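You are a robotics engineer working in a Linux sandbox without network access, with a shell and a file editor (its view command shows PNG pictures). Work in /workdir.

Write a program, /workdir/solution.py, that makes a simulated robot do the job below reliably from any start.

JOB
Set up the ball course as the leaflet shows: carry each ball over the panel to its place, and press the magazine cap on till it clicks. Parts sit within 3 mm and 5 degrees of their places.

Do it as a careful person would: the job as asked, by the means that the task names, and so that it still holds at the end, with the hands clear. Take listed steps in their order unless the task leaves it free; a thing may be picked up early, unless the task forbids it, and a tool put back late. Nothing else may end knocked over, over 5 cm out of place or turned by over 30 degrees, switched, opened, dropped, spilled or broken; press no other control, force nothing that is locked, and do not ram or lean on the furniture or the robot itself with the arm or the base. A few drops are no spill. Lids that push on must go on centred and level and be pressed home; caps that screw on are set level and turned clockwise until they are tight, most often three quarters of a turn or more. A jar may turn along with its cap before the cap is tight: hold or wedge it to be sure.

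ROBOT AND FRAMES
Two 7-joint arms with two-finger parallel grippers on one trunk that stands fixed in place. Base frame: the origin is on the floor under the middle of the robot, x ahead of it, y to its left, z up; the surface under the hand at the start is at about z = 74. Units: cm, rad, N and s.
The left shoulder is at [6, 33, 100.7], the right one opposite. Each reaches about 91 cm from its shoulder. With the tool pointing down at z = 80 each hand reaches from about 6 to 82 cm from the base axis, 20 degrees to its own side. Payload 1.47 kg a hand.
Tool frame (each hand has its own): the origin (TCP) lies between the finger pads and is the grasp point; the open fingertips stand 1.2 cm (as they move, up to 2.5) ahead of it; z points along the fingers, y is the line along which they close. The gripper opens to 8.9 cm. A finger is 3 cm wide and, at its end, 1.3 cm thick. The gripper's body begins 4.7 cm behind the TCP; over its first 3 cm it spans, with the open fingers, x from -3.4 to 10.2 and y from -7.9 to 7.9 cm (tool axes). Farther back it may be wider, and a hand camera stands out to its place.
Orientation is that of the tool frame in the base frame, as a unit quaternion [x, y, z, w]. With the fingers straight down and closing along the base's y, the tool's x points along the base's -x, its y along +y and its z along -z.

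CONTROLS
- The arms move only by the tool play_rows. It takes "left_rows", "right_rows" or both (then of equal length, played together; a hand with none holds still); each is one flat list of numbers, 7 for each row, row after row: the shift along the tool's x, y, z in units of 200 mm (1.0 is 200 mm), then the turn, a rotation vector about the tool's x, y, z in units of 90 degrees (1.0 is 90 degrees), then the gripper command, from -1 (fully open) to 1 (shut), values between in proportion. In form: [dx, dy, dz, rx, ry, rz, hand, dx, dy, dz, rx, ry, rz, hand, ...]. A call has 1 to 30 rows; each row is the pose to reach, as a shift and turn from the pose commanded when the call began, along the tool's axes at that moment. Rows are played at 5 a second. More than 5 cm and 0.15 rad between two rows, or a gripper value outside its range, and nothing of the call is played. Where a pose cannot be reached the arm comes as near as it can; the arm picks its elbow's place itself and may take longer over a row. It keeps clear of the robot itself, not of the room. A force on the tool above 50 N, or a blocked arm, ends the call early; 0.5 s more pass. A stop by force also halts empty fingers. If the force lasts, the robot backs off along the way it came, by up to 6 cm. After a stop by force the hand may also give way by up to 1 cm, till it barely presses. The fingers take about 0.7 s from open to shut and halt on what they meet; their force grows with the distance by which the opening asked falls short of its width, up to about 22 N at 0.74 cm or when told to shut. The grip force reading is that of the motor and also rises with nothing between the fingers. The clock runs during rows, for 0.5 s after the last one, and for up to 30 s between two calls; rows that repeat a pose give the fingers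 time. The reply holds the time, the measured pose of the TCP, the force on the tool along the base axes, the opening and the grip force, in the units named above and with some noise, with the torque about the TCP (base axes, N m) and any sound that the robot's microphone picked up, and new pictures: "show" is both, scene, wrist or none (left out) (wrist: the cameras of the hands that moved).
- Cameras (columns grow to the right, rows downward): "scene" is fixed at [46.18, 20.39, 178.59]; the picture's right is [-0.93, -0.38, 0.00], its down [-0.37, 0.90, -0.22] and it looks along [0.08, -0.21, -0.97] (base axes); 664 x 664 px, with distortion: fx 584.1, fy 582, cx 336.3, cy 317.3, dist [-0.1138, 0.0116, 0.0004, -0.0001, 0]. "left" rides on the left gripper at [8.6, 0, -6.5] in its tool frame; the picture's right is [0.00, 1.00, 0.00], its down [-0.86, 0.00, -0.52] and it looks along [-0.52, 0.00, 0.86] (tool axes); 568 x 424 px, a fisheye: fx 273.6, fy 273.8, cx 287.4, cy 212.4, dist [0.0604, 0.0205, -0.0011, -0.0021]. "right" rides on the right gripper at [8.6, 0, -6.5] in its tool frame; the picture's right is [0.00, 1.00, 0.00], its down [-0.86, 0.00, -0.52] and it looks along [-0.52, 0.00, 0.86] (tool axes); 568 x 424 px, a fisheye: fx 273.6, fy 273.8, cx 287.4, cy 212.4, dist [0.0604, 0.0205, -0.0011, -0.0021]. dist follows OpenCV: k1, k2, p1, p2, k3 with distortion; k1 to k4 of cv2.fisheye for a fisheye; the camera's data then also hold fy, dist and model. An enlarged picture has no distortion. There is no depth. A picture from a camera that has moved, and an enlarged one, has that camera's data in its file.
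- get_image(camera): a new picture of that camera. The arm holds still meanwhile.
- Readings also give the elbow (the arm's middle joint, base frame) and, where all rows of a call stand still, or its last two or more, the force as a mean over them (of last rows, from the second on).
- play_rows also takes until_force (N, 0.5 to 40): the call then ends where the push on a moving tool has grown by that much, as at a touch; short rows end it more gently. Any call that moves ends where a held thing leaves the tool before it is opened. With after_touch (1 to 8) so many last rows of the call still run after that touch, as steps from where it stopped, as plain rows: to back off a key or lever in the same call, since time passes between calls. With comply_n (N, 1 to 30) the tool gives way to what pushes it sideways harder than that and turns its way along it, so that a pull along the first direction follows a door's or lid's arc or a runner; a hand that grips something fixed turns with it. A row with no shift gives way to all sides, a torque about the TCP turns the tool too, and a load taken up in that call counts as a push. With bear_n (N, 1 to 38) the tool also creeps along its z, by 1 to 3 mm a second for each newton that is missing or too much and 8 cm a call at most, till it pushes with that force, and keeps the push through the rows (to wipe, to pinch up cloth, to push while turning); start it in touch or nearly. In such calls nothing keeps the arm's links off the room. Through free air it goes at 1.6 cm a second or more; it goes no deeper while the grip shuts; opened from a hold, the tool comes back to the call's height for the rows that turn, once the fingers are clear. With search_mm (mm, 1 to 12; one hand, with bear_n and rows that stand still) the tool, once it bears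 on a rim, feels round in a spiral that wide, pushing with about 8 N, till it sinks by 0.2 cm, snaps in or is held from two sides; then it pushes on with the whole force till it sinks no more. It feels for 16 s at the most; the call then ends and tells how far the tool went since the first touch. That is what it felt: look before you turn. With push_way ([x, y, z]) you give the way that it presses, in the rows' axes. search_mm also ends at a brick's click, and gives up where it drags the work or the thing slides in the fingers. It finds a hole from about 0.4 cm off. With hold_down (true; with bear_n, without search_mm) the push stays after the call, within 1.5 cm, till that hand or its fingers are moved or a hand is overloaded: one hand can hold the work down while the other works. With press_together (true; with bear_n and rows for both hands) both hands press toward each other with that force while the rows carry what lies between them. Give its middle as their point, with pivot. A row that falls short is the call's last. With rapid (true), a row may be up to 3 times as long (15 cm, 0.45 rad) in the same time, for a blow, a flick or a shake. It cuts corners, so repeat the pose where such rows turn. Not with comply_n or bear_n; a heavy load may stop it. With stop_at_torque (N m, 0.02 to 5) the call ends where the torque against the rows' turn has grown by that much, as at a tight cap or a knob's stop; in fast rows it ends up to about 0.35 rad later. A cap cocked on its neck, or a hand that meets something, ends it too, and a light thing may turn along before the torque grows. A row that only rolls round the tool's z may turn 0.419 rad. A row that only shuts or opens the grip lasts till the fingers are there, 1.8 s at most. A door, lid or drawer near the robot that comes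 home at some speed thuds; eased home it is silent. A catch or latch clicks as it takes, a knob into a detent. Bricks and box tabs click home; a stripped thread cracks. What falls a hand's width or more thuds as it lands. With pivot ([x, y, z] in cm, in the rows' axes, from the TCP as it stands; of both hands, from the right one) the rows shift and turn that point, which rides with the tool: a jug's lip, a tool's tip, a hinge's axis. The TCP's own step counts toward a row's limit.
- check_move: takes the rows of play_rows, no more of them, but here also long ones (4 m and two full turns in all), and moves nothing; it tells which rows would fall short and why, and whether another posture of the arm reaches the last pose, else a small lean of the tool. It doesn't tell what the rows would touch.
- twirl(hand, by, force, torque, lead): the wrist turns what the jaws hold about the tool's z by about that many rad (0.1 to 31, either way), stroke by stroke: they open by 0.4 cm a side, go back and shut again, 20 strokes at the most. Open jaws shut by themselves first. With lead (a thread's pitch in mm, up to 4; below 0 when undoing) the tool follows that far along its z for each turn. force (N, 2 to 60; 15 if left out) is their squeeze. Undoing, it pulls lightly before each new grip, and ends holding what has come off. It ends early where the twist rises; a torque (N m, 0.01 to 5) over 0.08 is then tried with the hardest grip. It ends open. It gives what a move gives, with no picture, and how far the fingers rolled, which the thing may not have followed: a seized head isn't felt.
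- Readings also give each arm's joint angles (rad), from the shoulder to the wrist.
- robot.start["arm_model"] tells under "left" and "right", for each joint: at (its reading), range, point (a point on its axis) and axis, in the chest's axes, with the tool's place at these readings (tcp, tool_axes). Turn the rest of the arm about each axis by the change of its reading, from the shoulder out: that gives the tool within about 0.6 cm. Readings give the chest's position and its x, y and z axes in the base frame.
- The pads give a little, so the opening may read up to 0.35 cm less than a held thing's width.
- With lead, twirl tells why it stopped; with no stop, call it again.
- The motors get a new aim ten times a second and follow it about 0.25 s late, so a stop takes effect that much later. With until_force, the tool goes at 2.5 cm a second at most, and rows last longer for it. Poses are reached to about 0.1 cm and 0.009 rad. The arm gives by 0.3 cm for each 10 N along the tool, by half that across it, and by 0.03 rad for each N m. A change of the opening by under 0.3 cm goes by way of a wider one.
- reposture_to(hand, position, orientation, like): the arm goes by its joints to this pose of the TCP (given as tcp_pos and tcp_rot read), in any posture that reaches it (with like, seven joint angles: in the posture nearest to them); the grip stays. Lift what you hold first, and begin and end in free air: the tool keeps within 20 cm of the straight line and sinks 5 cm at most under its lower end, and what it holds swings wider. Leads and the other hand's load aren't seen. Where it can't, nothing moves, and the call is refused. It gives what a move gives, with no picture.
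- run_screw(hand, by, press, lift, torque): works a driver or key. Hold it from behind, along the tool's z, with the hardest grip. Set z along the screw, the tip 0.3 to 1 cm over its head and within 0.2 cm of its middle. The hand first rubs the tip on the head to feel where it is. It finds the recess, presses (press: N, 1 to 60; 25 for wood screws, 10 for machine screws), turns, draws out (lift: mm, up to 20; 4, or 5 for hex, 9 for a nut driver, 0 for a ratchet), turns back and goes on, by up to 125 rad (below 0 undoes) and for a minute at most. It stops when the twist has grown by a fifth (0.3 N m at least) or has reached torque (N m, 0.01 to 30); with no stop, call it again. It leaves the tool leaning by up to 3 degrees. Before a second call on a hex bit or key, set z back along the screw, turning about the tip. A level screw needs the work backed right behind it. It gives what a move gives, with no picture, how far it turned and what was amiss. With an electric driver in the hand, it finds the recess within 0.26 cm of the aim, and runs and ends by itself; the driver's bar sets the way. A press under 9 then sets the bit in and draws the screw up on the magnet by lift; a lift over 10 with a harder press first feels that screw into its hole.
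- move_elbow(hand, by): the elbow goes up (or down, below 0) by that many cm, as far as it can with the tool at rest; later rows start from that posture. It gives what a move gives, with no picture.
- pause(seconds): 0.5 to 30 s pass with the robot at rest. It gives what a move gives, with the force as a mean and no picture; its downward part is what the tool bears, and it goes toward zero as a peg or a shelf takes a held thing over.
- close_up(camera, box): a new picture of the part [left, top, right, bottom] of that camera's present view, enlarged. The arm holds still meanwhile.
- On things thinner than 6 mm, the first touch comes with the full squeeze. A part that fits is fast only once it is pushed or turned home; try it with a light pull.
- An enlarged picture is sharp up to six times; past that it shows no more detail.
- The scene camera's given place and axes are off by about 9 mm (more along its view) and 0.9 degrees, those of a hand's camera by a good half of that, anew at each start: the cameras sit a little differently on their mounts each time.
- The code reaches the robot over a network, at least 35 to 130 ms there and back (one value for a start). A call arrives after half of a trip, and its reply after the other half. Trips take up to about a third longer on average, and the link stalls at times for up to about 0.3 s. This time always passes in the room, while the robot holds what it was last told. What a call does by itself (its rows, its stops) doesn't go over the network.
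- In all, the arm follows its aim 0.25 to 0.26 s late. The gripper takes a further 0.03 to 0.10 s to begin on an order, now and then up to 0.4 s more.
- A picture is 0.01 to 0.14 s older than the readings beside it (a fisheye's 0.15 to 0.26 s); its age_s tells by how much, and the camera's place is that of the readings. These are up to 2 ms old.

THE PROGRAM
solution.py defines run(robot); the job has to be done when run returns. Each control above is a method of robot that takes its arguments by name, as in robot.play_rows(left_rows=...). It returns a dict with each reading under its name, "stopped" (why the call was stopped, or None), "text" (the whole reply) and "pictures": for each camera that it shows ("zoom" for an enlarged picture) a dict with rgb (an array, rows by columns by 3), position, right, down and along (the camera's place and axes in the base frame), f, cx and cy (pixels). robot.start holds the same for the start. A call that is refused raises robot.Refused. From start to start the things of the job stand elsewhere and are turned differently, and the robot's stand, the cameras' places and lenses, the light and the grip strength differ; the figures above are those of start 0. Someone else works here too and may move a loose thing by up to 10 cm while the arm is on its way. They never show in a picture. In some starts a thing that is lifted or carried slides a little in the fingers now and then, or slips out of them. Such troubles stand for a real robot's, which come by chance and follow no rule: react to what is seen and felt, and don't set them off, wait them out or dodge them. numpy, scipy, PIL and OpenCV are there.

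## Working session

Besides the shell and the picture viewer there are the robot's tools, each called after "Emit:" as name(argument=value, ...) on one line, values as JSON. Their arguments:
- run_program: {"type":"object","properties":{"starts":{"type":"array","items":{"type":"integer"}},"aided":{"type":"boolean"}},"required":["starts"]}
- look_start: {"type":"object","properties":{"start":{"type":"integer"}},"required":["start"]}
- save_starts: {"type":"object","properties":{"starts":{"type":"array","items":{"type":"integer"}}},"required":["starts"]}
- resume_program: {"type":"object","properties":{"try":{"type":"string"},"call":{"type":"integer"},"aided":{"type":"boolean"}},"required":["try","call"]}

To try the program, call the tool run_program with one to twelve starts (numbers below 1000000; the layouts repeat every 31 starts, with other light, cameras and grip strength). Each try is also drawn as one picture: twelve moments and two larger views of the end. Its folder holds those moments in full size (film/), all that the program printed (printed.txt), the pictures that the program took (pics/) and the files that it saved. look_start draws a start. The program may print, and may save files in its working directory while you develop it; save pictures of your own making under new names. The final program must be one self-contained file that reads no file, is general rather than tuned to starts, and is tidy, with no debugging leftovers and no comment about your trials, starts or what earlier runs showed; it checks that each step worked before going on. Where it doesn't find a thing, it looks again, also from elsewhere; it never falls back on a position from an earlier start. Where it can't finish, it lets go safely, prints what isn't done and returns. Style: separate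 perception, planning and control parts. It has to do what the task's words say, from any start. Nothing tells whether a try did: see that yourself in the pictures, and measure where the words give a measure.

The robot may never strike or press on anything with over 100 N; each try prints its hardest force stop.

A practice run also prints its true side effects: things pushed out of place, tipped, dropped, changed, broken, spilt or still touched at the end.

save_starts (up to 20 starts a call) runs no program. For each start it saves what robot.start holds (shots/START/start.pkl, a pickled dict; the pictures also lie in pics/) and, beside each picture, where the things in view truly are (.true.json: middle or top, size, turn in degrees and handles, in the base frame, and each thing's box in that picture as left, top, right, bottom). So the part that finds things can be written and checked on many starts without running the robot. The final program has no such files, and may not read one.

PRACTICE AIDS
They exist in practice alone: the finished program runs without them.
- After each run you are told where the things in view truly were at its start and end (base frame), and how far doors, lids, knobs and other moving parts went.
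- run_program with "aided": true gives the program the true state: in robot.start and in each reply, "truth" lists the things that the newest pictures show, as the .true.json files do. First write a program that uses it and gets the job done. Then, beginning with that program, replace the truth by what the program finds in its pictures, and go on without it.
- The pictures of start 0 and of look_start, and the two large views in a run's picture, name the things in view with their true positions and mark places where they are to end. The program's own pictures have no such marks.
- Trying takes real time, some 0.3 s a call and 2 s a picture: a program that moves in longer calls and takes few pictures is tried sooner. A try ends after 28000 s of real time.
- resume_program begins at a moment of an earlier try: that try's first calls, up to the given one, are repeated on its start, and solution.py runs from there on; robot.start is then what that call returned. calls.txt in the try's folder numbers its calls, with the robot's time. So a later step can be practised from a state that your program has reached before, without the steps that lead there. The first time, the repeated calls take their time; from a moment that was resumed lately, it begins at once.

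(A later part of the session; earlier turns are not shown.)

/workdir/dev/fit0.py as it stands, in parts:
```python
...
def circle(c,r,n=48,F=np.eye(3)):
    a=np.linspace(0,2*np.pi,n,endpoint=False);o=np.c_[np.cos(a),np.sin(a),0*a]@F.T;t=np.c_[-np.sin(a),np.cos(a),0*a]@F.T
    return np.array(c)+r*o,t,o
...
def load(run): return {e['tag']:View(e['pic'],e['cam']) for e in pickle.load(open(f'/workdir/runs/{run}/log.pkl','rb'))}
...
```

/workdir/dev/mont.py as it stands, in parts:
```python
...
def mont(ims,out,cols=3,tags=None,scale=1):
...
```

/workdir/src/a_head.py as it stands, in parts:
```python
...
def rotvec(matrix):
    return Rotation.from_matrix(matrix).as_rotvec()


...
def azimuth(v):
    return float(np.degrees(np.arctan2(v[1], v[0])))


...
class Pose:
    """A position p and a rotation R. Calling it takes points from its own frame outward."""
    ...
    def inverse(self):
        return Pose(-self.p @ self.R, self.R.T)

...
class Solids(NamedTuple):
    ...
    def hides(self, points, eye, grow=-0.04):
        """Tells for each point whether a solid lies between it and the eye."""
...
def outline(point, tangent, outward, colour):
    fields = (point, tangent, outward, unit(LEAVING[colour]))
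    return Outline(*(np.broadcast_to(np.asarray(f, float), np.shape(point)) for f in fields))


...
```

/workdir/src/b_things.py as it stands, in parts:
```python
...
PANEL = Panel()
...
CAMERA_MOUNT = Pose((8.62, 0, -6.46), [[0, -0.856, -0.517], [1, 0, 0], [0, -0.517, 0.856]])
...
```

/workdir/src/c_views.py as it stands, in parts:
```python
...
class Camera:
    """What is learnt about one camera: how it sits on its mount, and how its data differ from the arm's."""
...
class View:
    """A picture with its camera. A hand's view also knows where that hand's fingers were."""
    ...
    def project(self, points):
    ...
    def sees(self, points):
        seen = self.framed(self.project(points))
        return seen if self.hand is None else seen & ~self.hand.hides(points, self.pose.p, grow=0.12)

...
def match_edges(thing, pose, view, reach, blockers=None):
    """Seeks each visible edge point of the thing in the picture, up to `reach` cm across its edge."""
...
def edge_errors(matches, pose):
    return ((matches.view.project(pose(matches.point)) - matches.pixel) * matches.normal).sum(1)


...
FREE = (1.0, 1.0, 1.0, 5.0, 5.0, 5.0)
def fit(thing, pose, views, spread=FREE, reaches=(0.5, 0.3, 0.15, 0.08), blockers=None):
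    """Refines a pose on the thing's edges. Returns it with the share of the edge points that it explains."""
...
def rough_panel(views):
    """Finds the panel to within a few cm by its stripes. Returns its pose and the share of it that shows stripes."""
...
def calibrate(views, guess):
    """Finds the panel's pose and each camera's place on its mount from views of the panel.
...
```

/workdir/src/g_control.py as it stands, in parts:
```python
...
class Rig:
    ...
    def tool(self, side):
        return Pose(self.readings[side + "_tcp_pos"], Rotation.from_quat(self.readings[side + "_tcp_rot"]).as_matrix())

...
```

Emit:
run_program(starts=[31,36,44,48], aided=true)

```text
start 31: the program ran to its end; ended at 26 s after 29 calls; force stops 0; side effects: none; picture: runs/008_start31/film.png
truly, at the start (base frame, cm): magazine tube middle [66.1, 31.1, 80.1], turned -91.0 degrees; tall ball stand middle [53.0, 34.3, 79.4], turned -29.0 degrees; short ball stand middle [53.6, 22.7, 75.5], turned 85.0 degrees; hurdle plate middle [47.5, 8.4, 79.0], turned -89.0 degrees; practice ball middle [47.4, -15.9, 75.9], turned 104.0 degrees; practice ball middle [83.4, -13.8, 75.9], turned -177.0 degrees; practice ball middle [54.9, -17.2, 75.9], turned 60.0 degrees; practice ball middle [48.0, -4.2, 75.9], turned 62.0 degrees; practice ball middle [60.7, -44.3, 75.9], turned 19.0 degrees; magazine cap middle [82.0, 22.3, 74.9], turned 174.0 degrees; parts rack middle [47.3, 15.4, 75.3], turned -89.0 degrees; ball rack middle [61.5, -28.5, 74.5], turned -90.0 degrees
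truly, at the end (base frame, cm): magazine tube middle [66.1, 31.1, 80.1], turned -91.0 degrees; tall ball stand middle [53.0, 34.3, 79.4], turned -29.0 degrees; short ball stand middle [53.6, 22.7, 75.5], turned 85.0 degrees; hurdle plate middle [47.5, 8.4, 79.0], turned -89.0 degrees; practice ball middle [47.4, -15.9, 75.9], turned 104.0 degrees; practice ball middle [83.4, -13.8, 75.9], turned -177.0 degrees; practice ball middle [54.9, -17.2, 75.9], turned 60.0 degrees; practice ball middle [48.0, -4.2, 75.9], turned 62.0 degrees; practice ball middle [60.7, -44.3, 75.9], turned 19.0 degrees; magazine cap middle [82.0, 22.3, 74.9], turned 174.0 degrees
real 51.354477405548096

start 36: the program ran to its end; ended at 27 s after 29 calls; force stops 0; side effects: none; picture: runs/008_start36/film.png
truly, at the start (base frame, cm): magazine tube middle [49.0, 21.8, 80.1], turned 41.0 degrees; tall ball stand middle [46.4, -12.3, 79.4], turned 55.0 degrees; short ball stand middle [38.0, 11.3, 78.2], turned -180.0 degrees; hurdle plate middle [40.8, -1.0, 79.0], turned -90.0 degrees; practice ball middle [35.6, -19.4, 75.9], turned 80.0 degrees; practice ball middle [67.4, -22.9, 75.9], turned -79.0 degrees; practice ball middle [48.2, -28.8, 76.4], turned -16.0 degrees; practice ball middle [43.2, -44.3, 75.9], turned -118.0 degrees; practice ball middle [62.4, -43.8, 75.9], turned 59.0 degrees; magazine cap middle [75.3, 22.9, 74.9], turned 2.0 degrees; ball rack middle [50.6, -31.3, 74.5], turned -101.0 degrees; parts rack middle [40.8, 6.0, 75.3], turned -90.0 degrees; ring binder middle [77.5, -62.0, 89.9], turned -90.0 degrees
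truly, at the end (base frame, cm): magazine tube middle [49.0, 21.8, 80.1], turned 41.0 degrees; tall ball stand middle [46.4, -12.3, 79.4], turned 55.0 degrees; short ball stand middle [38.0, 11.3, 78.2], turned -180.0 degrees; hurdle plate middle [40.8, -1.0, 79.0], turned -90.0 degrees; practice ball middle [35.6, -19.4, 75.9], turned 80.0 degrees; practice ball middle [67.4, -22.9, 75.9], turned -79.0 degrees; practice ball middle [48.2, -28.8, 76.4], turned -16.0 degrees; practice ball middle [43.2, -44.3, 75.9], turned -118.0 degrees; practice ball middle [62.4, -43.8, 75.9], turned 59.0 degrees; magazine cap middle [75.3, 22.9, 74.9], turned 2.0 degrees; ball rack middle [50.6, -31.3, 74.5], turned -101.0 degrees
real 51.00047564506531

start 44: the program ran to its end; ended at 26 s after 29 calls; force stops 0; side effects: none; picture: runs/008_start44/film.png
truly, at the start (base frame, cm): magazine tube middle [76.4, 7.8, 80.1], turned 104.0 degrees; tall ball stand middle [55.8, -23.1, 79.4], turned 100.0 degrees; short ball stand middle [58.5, 15.8, 77.4], turned -35.0 degrees; hurdle plate middle [50.1, -0.7, 79.0], turned -84.0 degrees; practice ball middle [77.8, -32.2, 75.9], turned 60.0 degrees; practice ball middle [45.6, -35.7, 75.9], turned 12.0 degrees; practice ball middle [45.9, -27.7, 75.9], turned -110.0 degrees; practice ball middle [63.7, -49.8, 75.9], turned -108.0 degrees; practice ball middle [46.2, -12.0, 75.9], turned -76.0 degrees; magazine cap middle [76.2, 19.8, 74.9], turned 128.0 degrees; parts rack middle [49.4, 6.3, 75.3], turned -84.0 degrees; ball rack middle [61.5, -38.5, 74.5], turned -90.0 degrees
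truly, at the end (base frame, cm): magazine tube middle [76.4, 7.8, 80.1], turned 104.0 degrees; tall ball stand middle [55.8, -23.1, 79.4], turned 100.0 degrees; short ball stand middle [58.5, 15.8, 77.4], turned -35.0 degrees; hurdle plate middle [50.1, -0.7, 79.0], turned -84.0 degrees; practice ball middle [77.8, -32.2, 75.9], turned 60.0 degrees; practice ball middle [45.6, -35.7, 75.9], turned 12.0 degrees; practice ball middle [45.9, -27.7, 75.9], turned -110.0 degrees; practice ball middle [63.7, -49.8, 75.9], turned -108.0 degrees; practice ball middle [46.2, -12.0, 75.9], turned -76.0 degrees; magazine cap middle [76.2, 19.8, 74.9], turned 128.0 degrees
ERR right 0.4269063523623585 None []
ERR left 0.6917369442208542 None []
real 50.00954055786133

start 48: the program ran to its end; ended at 28 s after 29 calls; force stops 0; side effects: none; picture: runs/008_start48/film.png
truly, at the start (base frame, cm): magazine tube middle [60.5, 39.0, 80.1], turned -169.0 degrees; tall ball stand middle [38.2, 33.6, 79.4], turned -175.0 degrees; short ball stand middle [56.5, 24.1, 77.4], turned -146.0 degrees; hurdle plate middle [26.3, 18.5, 79.0], turned -100.0 degrees; practice ball middle [42.5, -4.6, 75.9], turned -117.0 degrees; practice ball middle [32.6, 1.5, 75.9], turned -95.0 degrees; practice ball middle [56.0, 3.7, 75.9], turned 96.0 degrees; practice ball middle [38.9, -24.5, 75.9], turned -141.0 degrees; practice ball middle [29.4, -27.6, 75.9], turned -98.0 degrees; magazine cap middle [49.3, 46.2, 74.9], turned -49.0 degrees; ball rack middle [41.5, -13.5, 74.5], turned -90.0 degrees; parts rack middle [27.5, 25.4, 75.3], turned -100.0 degrees; leaflet middle [74.9, 10.2, 87.3], turned -88.0 degrees; ring binder middle [67.5, -42.0, 89.9],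 turned -90.0 degrees
truly, at the end (base frame, cm): magazine tube middle [60.5, 39.0, 80.1], turned -169.0 degrees; tall ball stand middle [38.2, 33.6, 79.4], turned -175.0 degrees; short ball stand middle [56.5, 24.1, 77.4], turned -146.0 degrees; hurdle plate middle [26.3, 18.5, 79.0], turned -100.0 degrees; practice ball middle [42.5, -4.6, 75.9], turned -117.0 degrees; practice ball middle [32.6, 1.5, 75.9], turned -95.0 degrees; practice ball middle [56.0, 3.7, 75.9], turned 96.0 degrees; practice ball middle [38.9, -24.5, 75.9], turned -141.0 degrees; practice ball middle [29.4, -27.6, 75.9], turned -98.0 degrees; magazine cap middle [49.3, 46.2, 74.9], turned -49.0 degrees; parts rack middle [27.5, 25.4, 75.3], turned -100.0 degrees; ring binder middle [67.5, -42.0, 89.9], turned -90.0 degrees
real 52.48324275016785
```

```bash
cd /workdir; cat > dev/common.py <<'E'
import pickle,time,json,sys,glob,os
for f in sorted(glob.glob('/workdir/src/[a-f]_*.py')): exec(compile(open(f).read(),f,'exec'))
sys.path.insert(0,'/workdir/dev');from mont import mont
np.set_printoptions(suppress=True,precision=2,linewidth=200)
def loadlog(run):
    cams={n:Camera(n) for n in('scene','left','right')};V=[]
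    for e in pickle.load(open(f'/workdir/runs/{run}/log.pkl','rb')):
        if 'pic' not in e: continue
        v=View(e['pic'],cams[e['cam']],None if e['tool'] is None else Pose(*e['tool']),e['opening']);v.tag=e['tag'];v.entry=e;V.append(v)
    return cams,V
def truth(start):
    T={}
    for c in ('scene','left','right'):
        for t in json.load(open(f'/workdir/shots/{start%31}/pics/000_{c}.true.json'))['things']: T[(t['name'],tuple(t['centre']))]=t
    return list(T.values())
def overlay(v,items,scale=1):
    im=cv2.resize(v.rgb,None,fx=scale,fy=scale,interpolation=cv2.INTER_CUBIC)
    for thing,pose in items:
        eye=pose.inverse()(v.pose.p);e=thing.outline(eye);vis=v.sees(pose(e.point))
        if thing.cover is not None: vis&=~thing.cover.hides(e.point,eye)
        for u in (v.project(pose(e.point[vis]))+.5)*scale-.5: cv2.circle(im,(int(u[0]*16),int(u[1]*16)),11,(255,0,255),-1,cv2.LINE_AA,4)
    return im
E
cat > dev/t2.py <<'E'
exec(open('/workdir/dev/common.py').read())
for run in sorted(glob.glob('runs/008_*')):
    run=os.path.basename(run)
    for tags in (('wide0','wide1','close0','close1','scene'),('wide0','wide1','close0','close1','scene','zoom0','zoom1'),('zoom0','zoom1')):
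        cams,V=loadlog(run)
        g=rough_panel(V[:3])[0];t=time.time()
        W=[v for v in V if v.tag in tags]
        pose,ok=calibrate(W,g)
        print(run,pose.p[:2].round(3).tolist(),round(azimuth(pose.R[:,0]),2),len(ok),len(W),'%.1fs'%(time.time()-t),*[np.r_[c.fault.p*10,rotvec(c.fault.R)*1000].round(1) for c in cams.values()])
        if 'scene' in tags and 'zoom0' in tags: print('   ',[round(float(np.median(abs(edge_errors(match_edges(PANEL,pose,v,.1),pose)))),2) for v in W])
mont([v.rgb for v in V[3:] if 'zoom' not in v.tag and v.tag!='scene'],'v/a.png',4,[v.tag for v in V[3:] if 'zoom' not in v.tag],scale=.85)
E
python3 dev/t2.py
```

```text
008_start31 [65.493, 0.027] 0.02 9 9 4.2s [-3.4 -3.6  4.8 -5.9 -3.7  5.8] [-2.3  5.4  1.7  0.5  1.5  0.8] [  4.    4.4 -12.1  -4.7   4.4   0.6]
008_start31 [65.462, 0.017] 0.07 12 13 6.1s [-3.4 -3.5  4.7 -6.1 -3.9  5.1] [-2.2  4.4  1.9 -3.2  1.7 -0.5] [  4.2   4.2 -11.8  -5.1   4.    0.1]
    [0.47, 0.27, 0.52, 0.12, 0.23, 0.2, 0.21, 0.27, 0.28, 0.25, 0.4, 0.96, 0.17]
008_start31 [65.45, 0.008] 0.11 3 4 1.9s [0. 0. 0. 0. 0. 0.] [-1.9  3.7  2.  -5.4  0.7 -1.9] [  3.8   4.8 -11.6  -3.2   5.4   0.2]
008_start36 [55.518, -5.027] 0.04 9 9 4.0s [  5.2   0.8 -11.8   6.9 -16.4 -12.1] [ 0.3  1.4 10.5 -0.5 -0.6 -8.5] [-0.7  2.6  9.9  5.9 -2.5 -6.3]
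008_start36 [55.5, -5.01] 0.06 13 13 6.1s [  5.    1.1 -11.8   7.  -16.3 -12.5] [-0.5  0.2 10.9 -3.5  0.7 -8.6] [-1.3  2.  10.   5.2 -2.1 -7.3]
    [0.38, 0.32, 0.33, 0.23, 0.26, 0.27, 0.61, 0.29, 0.29, 0.27, 0.34, 0.3, 0.15]
008_start36 [55.476, -5.007] 0.5 4 4 1.9s [0. 0. 0. 0. 0. 0.] [  0.4  -0.9  10.4  -6.9  -2.9 -15.1] [ -1.2   2.   10.1   5.5  -2.6 -14.6]
008_start44 [65.508, -9.997] 0.07 9 9 5.0s [ 5.8 -0.9 23.5 -3.6  0.1 11. ] [ 6.1 -3.5 -3.   4.5 -6.1 -4.4] [ 1.5 -0.5 -1.1 -6.   2.7  1.4]
008_start44 [65.515, -9.979] 0.06 13 13 7.6s [ 5.4 -0.8 23.5 -3.6  0.3 11.1] [ 5.2 -3.9 -2.7  4.5 -4.8 -4.5] [ 1.2 -1.  -0.6 -6.   2.4  0.9]
    [0.33, 0.32, 0.25, 0.19, 0.23, 0.27, 0.57, 0.25, 0.27, 0.3, 0.36, 0.27, 0.19]
008_start44 [65.516, -9.974] 0.03 4 4 2.9s [0. 0. 0. 0. 0. 0.] [ 6.  -4.  -2.6  4.2 -7.6 -4.4] [ 1.2 -0.5 -0.5 -4.4  2.   1.7]
008_start48 [45.508, 15.012] 0.03 9 9 6.2s [-3.6  1.7  5.  -3.3 -5.8 13. ] [ 5.2 -0.6 -4.9 -3.  -5.2 -0.1] [ 1.9 -2.5 -6.3  8.  -9.3  0. ]
008_start48 [45.52, 15.008] 0.03 13 13 9.0s [-3.7  1.5  5.  -3.3 -5.6 12.9] [ 4.4 -1.4 -4.7 -4.5 -3.5 -0.3] [ 0.7 -2.9 -6.4  8.9 -7.4 -1.3]
    [0.33, 0.42, 0.43, 0.36, 0.32, 0.25, 0.42, 0.22, 0.3, 0.35, 0.7, 0.35, 0.18]
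008_start48 [45.52, 15.011] 0.12 4 4 3.0s [0. 0. 0. 0. 0. 0.] [ 4.1 -2.1 -4.7 -6.2 -3.  -2.4] [ 0.9 -1.8 -6.3 12.5 -8.8 -2.1]
```

View /workdir/v/a.png

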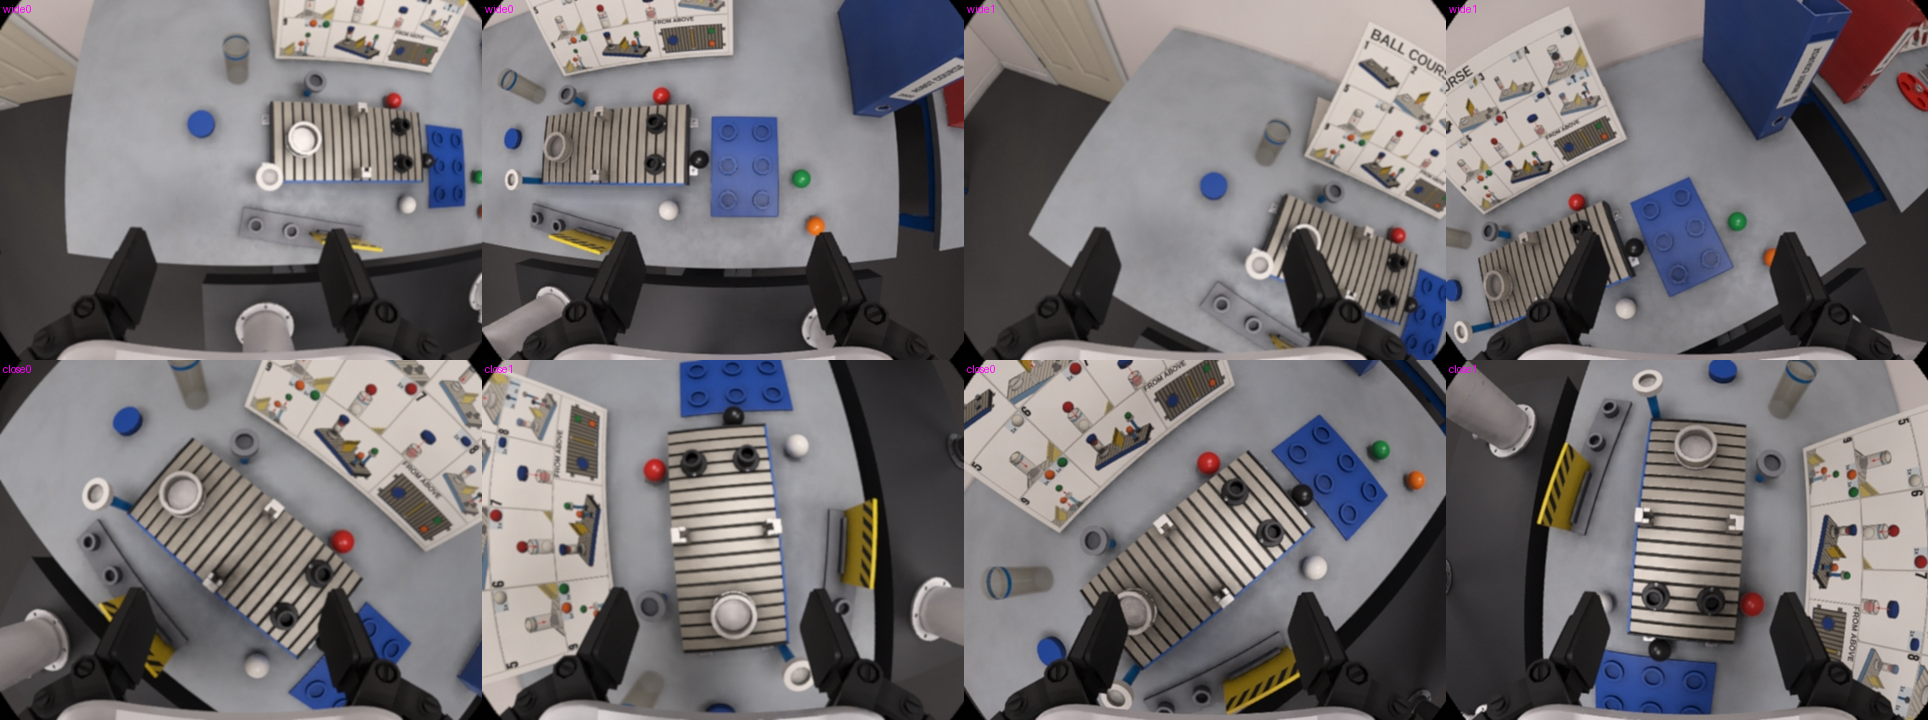

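```bash
cd /workdir; cat > dev/t3.py <<'E'
exec(open('/workdir/dev/common.py').read())
for run in sorted(glob.glob('runs/008_*'))[:3]:
    run=os.path.basename(run)
    cams,V=loadlog(run)
    g=rough_panel(V[:3])[0]
    W=V[3:]
    pose,ok=calibrate(W,g)
    print(run,pose.p)
    for v in W[:-1]:
        p,q=fit(PANEL,pose,[v],FREE,(.2,.1,.08,.08))
        r=np.median(abs(edge_errors(match_edges(PANEL,p,v,.1),p)))
        ex=v.tool@CAMERA_MOUNT
        print('  ',v.camera.name[0],v.tag,((p(Z*3)-pose(Z*3))*10),rotvec(p.R@pose.R.T)*1000,'%.2f %.2f'%(q,r),'|',(ex.p-v.given.p)*10,rotvec(ex.R@v.given.R.T)*1000)
E
python3 dev/t3.py
```

```text
008_start31 [65.46  0.02 74.  ]
   l wide0 [ 0.73  0.19 -1.21] [-7.04 -3.32  0.46] 0.84 0.26 | [-1.32  1.33 -0.25] [ 1.97 -0.9   0.17]
   r wide0 [ 1.09  1.52 -2.8 ] [ 4.01 -4.31  1.51] 0.84 0.22 | [-0.09  1.73  0.58] [ 1.45 -0.55  1.1 ]
   l wide1 [-0.16 -1.19 -0.38] [-3.89 -0.27 -4.61] 0.72 0.13 | [-1.17  1.37  0.04] [ 0.63 -0.67  0.75]
   r wide1 [ 0.2   0.44 -0.76] [0.31 1.94 2.9 ] 0.82 0.14 | [0.37 1.48 0.36] [2.   0.39 0.77]
   l close0 [ 0.02 -0.19 -0.08] [-0.56 -3.8  -0.85] 0.91 0.20 | [-1.1   1.02 -0.15] [ 1.29 -1.15  2.27]
   l zoom0 [-0.14 -0.01 -0.22] [-0.04 -0.54 -0.1 ] 0.98 0.18 | [-1.    1.02 -0.15] [ 1.17 -1.09  2.23]
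   l close1 [-0.1   0.03 -0.62] [-1.17 -2.05 -0.49] 0.88 0.21 | [-0.6   1.63 -0.38] [0.16 0.78 0.44]
   l zoom1 [-0.08 -0.13  0.47] [-0.59 -0.41 -1.12] 0.96 0.19 | [-0.9   1.93 -0.78] [0.75 1.66 0.35]
   r close0 [ 0.61  0.23 -0.04] [ 2.2  -2.82  0.32] 0.94 0.20 | [0.18 1.44 0.37] [ 1.73 -0.13  1.59]
   r zoom0 [-0.09  0.05  0.19] [2.37 0.59 1.02] 0.98 0.19 | [0.28 1.44 0.37] [ 1.72 -0.01  1.59]
   r close1 [ 0.9   0.22 -0.53] [-0.03 -7.01 -0.13] 0.90 0.19 | [0.06 2.03 0.47] [ 0.89 -0.49  1.04]
   r zoom1 [ 1.19 -0.17 -0.08] [-0.69 -3.08  0.44] 0.96 0.17 | [0.06 2.03 0.47] [ 0.79 -0.5   1.09]
008_start36 [55.5  -5.01 74.  ]
   l wide0 [-0.13  0.37 -0.3 ] [-4.94 -1.9  -1.14] 0.75 0.29 | [-0.72  1.93 -0.25] [-0.66 -1.9   1.31]
   r wide0 [ 1.03  1.78 -2.81] [ 3.9  -2.96  1.32] 0.82 0.22 | [0.98 1.65 0.48] [-0.4  -1.58  2.72]
   l wide1 [0.13 0.02 0.36] [-4.4  -2.1  -0.56] 0.69 0.26 | [-0.19  1.7  -0.43] [-1.03  0.4   1.44]
   r wide1 [ 0.43  1.23 -1.74] [ 0.9  -0.16  0.51] 0.80 0.17 | [0.91 1.49 0.45] [-0.51 -0.21  1.42]
   l close0 [0.17 0.11 0.05] [ 0.21 -7.35 -0.61] 0.92 0.23 | [-0.3   1.51 -0.06] [-1.25  0.31  1.35]
   l zoom0 [-0.03 -0.13 -0.04] [ 1.54 -3.22  0.4 ] 0.97 0.23 | [-0.4   1.61  0.04] [-1.51  0.29  1.13]
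   l close1 [ 0.84 -0.73 -0.49] [-5.1  -3.07  1.53] 0.92 0.27 | [-0.09  2.56 -0.17] [-2.73 -0.61  3.42]
   l zoom1 [-0.15  0.17  0.13] [-2.12  0.56 -1.24] 0.98 0.23 | [-0.09  2.66 -0.07] [-2.83 -0.7   3.67]
   r close0 [0.64 0.02 0.07] [ 0.7  -0.97 -0.23] 0.96 0.20 | [0.93 1.47 0.25] [-1.34  0.03  1.1 ]
   r zoom0 [-0.19  0.07  0.2 ] [0.15 2.41 0.47] 0.98 0.21 | [1.03 1.37 0.25] [-1.27  0.08  0.95]
   r close1 [ 0.01  0.36 -0.28] [ 2.84 -7.64 -0.19] 0.89 0.22 | [1.1  1.68 0.53] [-0.75  1.91  0.98]
   r zoom1 [ 0.16 -0.08 -0.21] [ 2.02 -3.29 -0.01] 0.96 0.21 | [1.1  1.68 0.73] [-0.78  1.66  1.07]
008_start44 [65.51 -9.98 74.  ]
   l wide0 [ 0.64 -0.55 -1.42] [-9.91 -4.34  0.72] 0.84 0.29 | [ 1.11  0.87 -0.12] [-0.73  1.25 -2.49]
   r wide0 [ 0.86  1.61 -2.46] [ 2.96 -2.18  0.72] 0.85 0.22 | [ 1.43 -0.16  0.39] [-0.48  2.1  -0.37]
   l wide1 [0.18 0.42 0.28] [-3.85 -1.01  2.44] 0.80 0.18 | [ 1.22  0.79 -0.26] [-0.15  1.72 -0.26]
   r wide1 [ 0.66  0.68 -1.26] [2.58 0.64 0.33] 0.79 0.19 | [0.77 0.5  0.4 ] [-1.53  0.15 -0.72]
   l close0 [-0.31  0.09  0.06] [-3.4  -3.48 -0.6 ] 0.95 0.21 | [ 1.05  0.92 -0.04] [-0.99  2.21 -2.28]
   l zoom0 [ 0.02 -0.17  0.1 ] [-2.74  0.49 -0.25] 0.98 0.23 | [ 1.05  0.92 -0.04] [-0.99  2.21 -2.25]
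   l close1 [ 0.34 -0.84 -0.37] [-0.84 -2.8  -0.17] 0.93 0.23 | [1.04 0.96 0.06] [-1.03  1.55 -1.67]
   l zoom1 [-0.05  0.08  0.11] [ 0.14  0.35 -0.28] 0.97 0.25 | [1.04 0.96 0.06] [-1.08  1.54 -1.81]
   r close0 [ 0.59  0.08 -0.07] [ 1.4  -0.8   0.28] 0.94 0.22 | [ 1.13  0.03 -0.13] [-1.37  1.21 -1.09]
   r zoom0 [-0.25  0.03  0.06] [2.21 2.72 0.27] 0.98 0.23 | [ 1.13 -0.07 -0.13] [-1.45  1.24 -1.24]
   r close1 [-0.27  0.52 -0.57] [-2.31 -4.09  0.41] 0.89 0.19 | [ 1.25 -0.32  0.01] [-0.21  0.76 -3.09]
   r zoom1 [ 0.17 -0.01  0.05] [-1.15 -3.16  0.08] 0.97 0.23 | [ 1.25 -0.32  0.11] [-0.21  0.81 -3.04]
```

```bash
cd /workdir && ls && ls src dev runs && wc -l src/*.py dev/*.py && cat src/a_head.py
```

```text
dev
pics
runs
shots
solution.py
src
start0
v
dev:
G.pkl
G2.pkl
common.py
e1.py
e2.py
e3.py
e4.py
fit0.py
lib0.py
m1.py
m2.py
m3.py
m4.py
m5.py
mont.py
t1.py
t2.py
t3.py

runs:
003_start1
004_start7
005_start0
006_start0
007_start5
008_start31
008_start36
008_start44
008_start48

src:
a_head.py
b_things.py
c_views.py
e_kin.py
g_control.py
  211 src/a_head.py
   71 src/b_things.py
  234 src/c_views.py
   73 src/e_kin.py
   73 src/g_control.py
   22 dev/common.py
   23 dev/e1.py
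   26 dev/e2.py
   19 dev/e3.py
   40 dev/e4.py
   83 dev/fit0.py
   87 dev/lib0.py
   30 dev/m1.py
   22 dev/m2.py
   39 dev/m3.py
   37 dev/m4.py
   14 dev/m5.py
   16 dev/mont.py
   11 dev/t1.py
   11 dev/t2.py
   13 dev/t3.py
 1155 total
"""Sets up the ball course shown on the leaflet with a two-armed robot.

The file has five parts: geometry, perception, planning, control and the job itself.
Lengths are in cm, forces in N and angles in degrees unless a name says otherwise.
"""
import itertools
from dataclasses import dataclass
from typing import NamedTuple

import cv2
import numpy as np
from scipy.spatial.transform import Rotation

# ======================================================================================
# Geometry
# ======================================================================================

X, Y, Z = np.eye(3)
TABLE = 74.0


def unit(v):
    v = np.asarray(v, float)
    return v / np.maximum(np.linalg.norm(v, axis=-1, keepdims=True), 1e-12)


def turn(axis, degrees):
    return Rotation.from_rotvec(np.radians(degrees) * np.asarray(axis, float)).as_matrix()


def rotvec(matrix):
    return Rotation.from_matrix(matrix).as_rotvec()


def from_rotvec(vector):
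    return Rotation.from_rotvec(vector).as_matrix()


def angle_between(a, b):
    return float(np.degrees(np.arccos(np.clip(unit(a) @ unit(b), -1, 1))))


def aligning(a, b):
    """The smallest rotation that takes direction a to direction b."""
    axis = np.cross(a, b)
    return turn(unit(axis if np.linalg.norm(axis) > 1e-9 else np.cross(a, [0.6, 0.8, 0.1])), angle_between(a, b))


def azimuth(v):
    return float(np.degrees(np.arctan2(v[1], v[0])))


def wrap(degrees, period=360.0):
    return (degrees + period / 2) % period - period / 2


def ramp(x, low, high):
    return np.clip((x - low) / (high - low), 0, 1)


class Pose:
    """A position p and a rotation R. Calling it takes points from its own frame outward."""

    def __init__(self, p=(0, 0, 0), R=np.eye(3)):
        self.p, self.R = np.array(p, float), np.array(R, float)

    def __call__(self, points):
        return np.asarray(points, float) @ self.R.T + self.p

    def __matmul__(self, other):
        return Pose(self(other.p), self.R @ other.R)

    def inverse(self):
        return Pose(-self.p @ self.R, self.R.T)

    def shifted(self, shift):
        return Pose(self.p + shift, self.R)

    @property
    def axis(self):
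        return self.R[:, 2]


class Solids(NamedTuple):
    """A union of boxes, cylinders and spheres; `curved` marks the axes along which each is round."""
    centre: np.ndarray
    axes: np.ndarray
    half: np.ndarray
    curved: np.ndarray

    def placed(self, pose):
        return Solids(pose(self.centre), pose.R @ self.axes, self.half, self.curved)

    def _local(self, points):
        return np.matmul(points[None] - self.centre[:, None], self.axes)

    def distance(self, points):
        """Signed distance from each point to the nearest surface."""
        p, curved = self._local(points), self.curved[:, None]
        radial = np.sqrt((p * p * curved).sum(-1)) - self.half[:, :1]
        radial[~self.curved[:, 0]] = -np.inf
        q = np.concatenate([np.where(curved, -np.inf, abs(p) - self.half[:, None]), radial[..., None]], -1)
        return (np.linalg.norm(np.maximum(q, 0), axis=-1) + np.minimum(q.max(-1), 0)).min(0)

    def hides(self, points, eye, grow=-0.04):
        """Tells for each point whether a solid lies between it and the eye."""
        o = self._local(points)
        d = self._local(eye[None]) - o + 1e-9
        half, curved = self.half[:, None] + grow, self.curved[:, None]
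        near, far = (-half - o) / d, (half - o) / d
        enter, leave = np.minimum(near, far).max(-1), np.maximum(near, far).min(-1)
        a, b = (d * d * curved).sum(-1) + 1e-12, (o * d * curved).sum(-1)
        root = np.sqrt(np.maximum(b * b - a * ((o * o * curved).sum(-1) - half[..., 0] ** 2), 0))
        enter, leave = np.maximum(enter, (-b - root) / a), np.minimum(leave, (-b + root) / a)
        return ((enter < leave) & (leave > 0) & (enter < 1)).any(0)

    def skin(self, spacing):
        """Points spread over the surfaces."""
        points = []
        for centre, axes, half, curved in zip(*self):
            steps = [np.linspace(-1, 1, int(np.ceil(2 * h / spacing)) + 1) for h in half]
            grid = np.stack(np.meshgrid(*steps), -1).reshape(-1, 3)
            grid = grid[abs(grid).max(1) > 0.999]
            if curved.any():
                grid[:, curved] = unit(grid[:, curved]) * abs(grid[:, curved]).max(1, keepdims=True)
            points.append(grid * half @ axes.T + centre)
        return np.vstack(points)


def join(parts):
    """Joins named tuples of arrays field by field."""
    parts = list(parts)
    return type(parts[0])(*map(np.concatenate, zip(*parts)))


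def box(x, y, z, curved=(False, False, False)):
    """A box given by its extent (from, to) along each axis."""
    extent = np.array([x, y, z], float)
    return Solids(extent.mean(1)[None], np.eye(3)[None], np.ptp(extent, axis=1)[None] / 2, np.array([curved]))


def cylinder(radius, z, at=(0, 0)):
    return box((at[0] - radius, at[0] + radius), (at[1] - radius, at[1] + radius), z, (True, True, False))


def sphere(radius):
    return box(*[(-radius, radius)] * 3, (True, True, True))


class Outline(NamedTuple):
    """Points on the edges of a thing, with the way the colour changes on leaving it (zero: any way)."""
    point: np.ndarray
    tangent: np.ndarray
    outward: np.ndarray
    change: np.ndarray

    def where(self, keep):
        return Outline(*(field[keep] for field in self))


LEAVING = {None: (0, 0, 0), "white": (-1, -1, -1), "black": (1, 1, 1), "blue": (1, 0, -1), "red": (-2, 1, 1),
           "green": (1, -2, 1), "orange": (-1, 0, 1), "yellow": (-1, -1, 2)}


def outline(point, tangent, outward, colour):
    fields = (point, tangent, outward, unit(LEAVING[colour]))
    return Outline(*(np.broadcast_to(np.asarray(f, float), np.shape(point)) for f in fields))


def spokes(count):
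    a = np.linspace(0, 2 * np.pi, count, endpoint=False)
    return np.column_stack([np.cos(a), np.sin(a), 0 * a])


def ring(radius, centre, colour=None, out=1, up=0, count=40):
    radial = spokes(count)
    return outline(centre + radius * radial, np.cross(Z, radial), out * radial + up * Z, colour)


def line(a, b, count, outward=Z, colour=None):
    a, b = np.array(a, float), np.array(b, float)
    return outline(a + np.outer((np.arange(count) + 0.5) / count, b - a), unit(b - a), outward, colour)


def flanks(radius, z, eye, colour=None, count=14):
    """The two sides of a cylinder about the z axis as the eye sees them."""
    toward = unit(eye * [1, 1, 0])
    cos = min(radius / max(np.hypot(*eye[:2]), 1e-6), 1.0)
    sides = [cos * toward + s * np.sqrt(1 - cos * cos) * np.cross(Z, toward) for s in (-1, 1)]
    edges = join(line(radius * n + z[0] * Z, radius * n + z[1] * Z, count, n, colour) for n in sides)
    return edges.where(np.full(2 * count, cos < 0.8))


def end_silhouette(radius, z, up, eye, colour=None, count=40):
    """The part of a cylinder's end circle (up: 1 the top, -1 the foot) that borders on the background."""
    edges, radial = ring(radius, z * Z, colour, 1, up, count), spokes(count)
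    sight = eye - edges.point
    return edges.where(((sight * radial).sum(1) > 0) != (up * sight[:, 2] > 0))


def box_silhouette(solid, eye, colour=None, spacing=0.5):
    centre, axes, half = solid.centre[0], solid.axes[0], solid.half[0]
    eye, edges = (eye - centre) @ axes, []
    for i, s, t in itertools.product(range(3), (-1, 1), (-1, 1)):
        j, k = (i + 1) % 3, (i + 2) % 3
        if (s * eye[j] > half[j]) != (t * eye[k] > half[k]):
            middle, along = centre + s * half[j] * axes[:, j] + t * half[k] * axes[:, k], half[i] * axes[:, i]
            count = max(3, int(2 * half[i] / spacing))
            edges.append(line(middle - along, middle + along, count, s * axes[:, j] + t * axes[:, k], colour))
    return join(edges)
```

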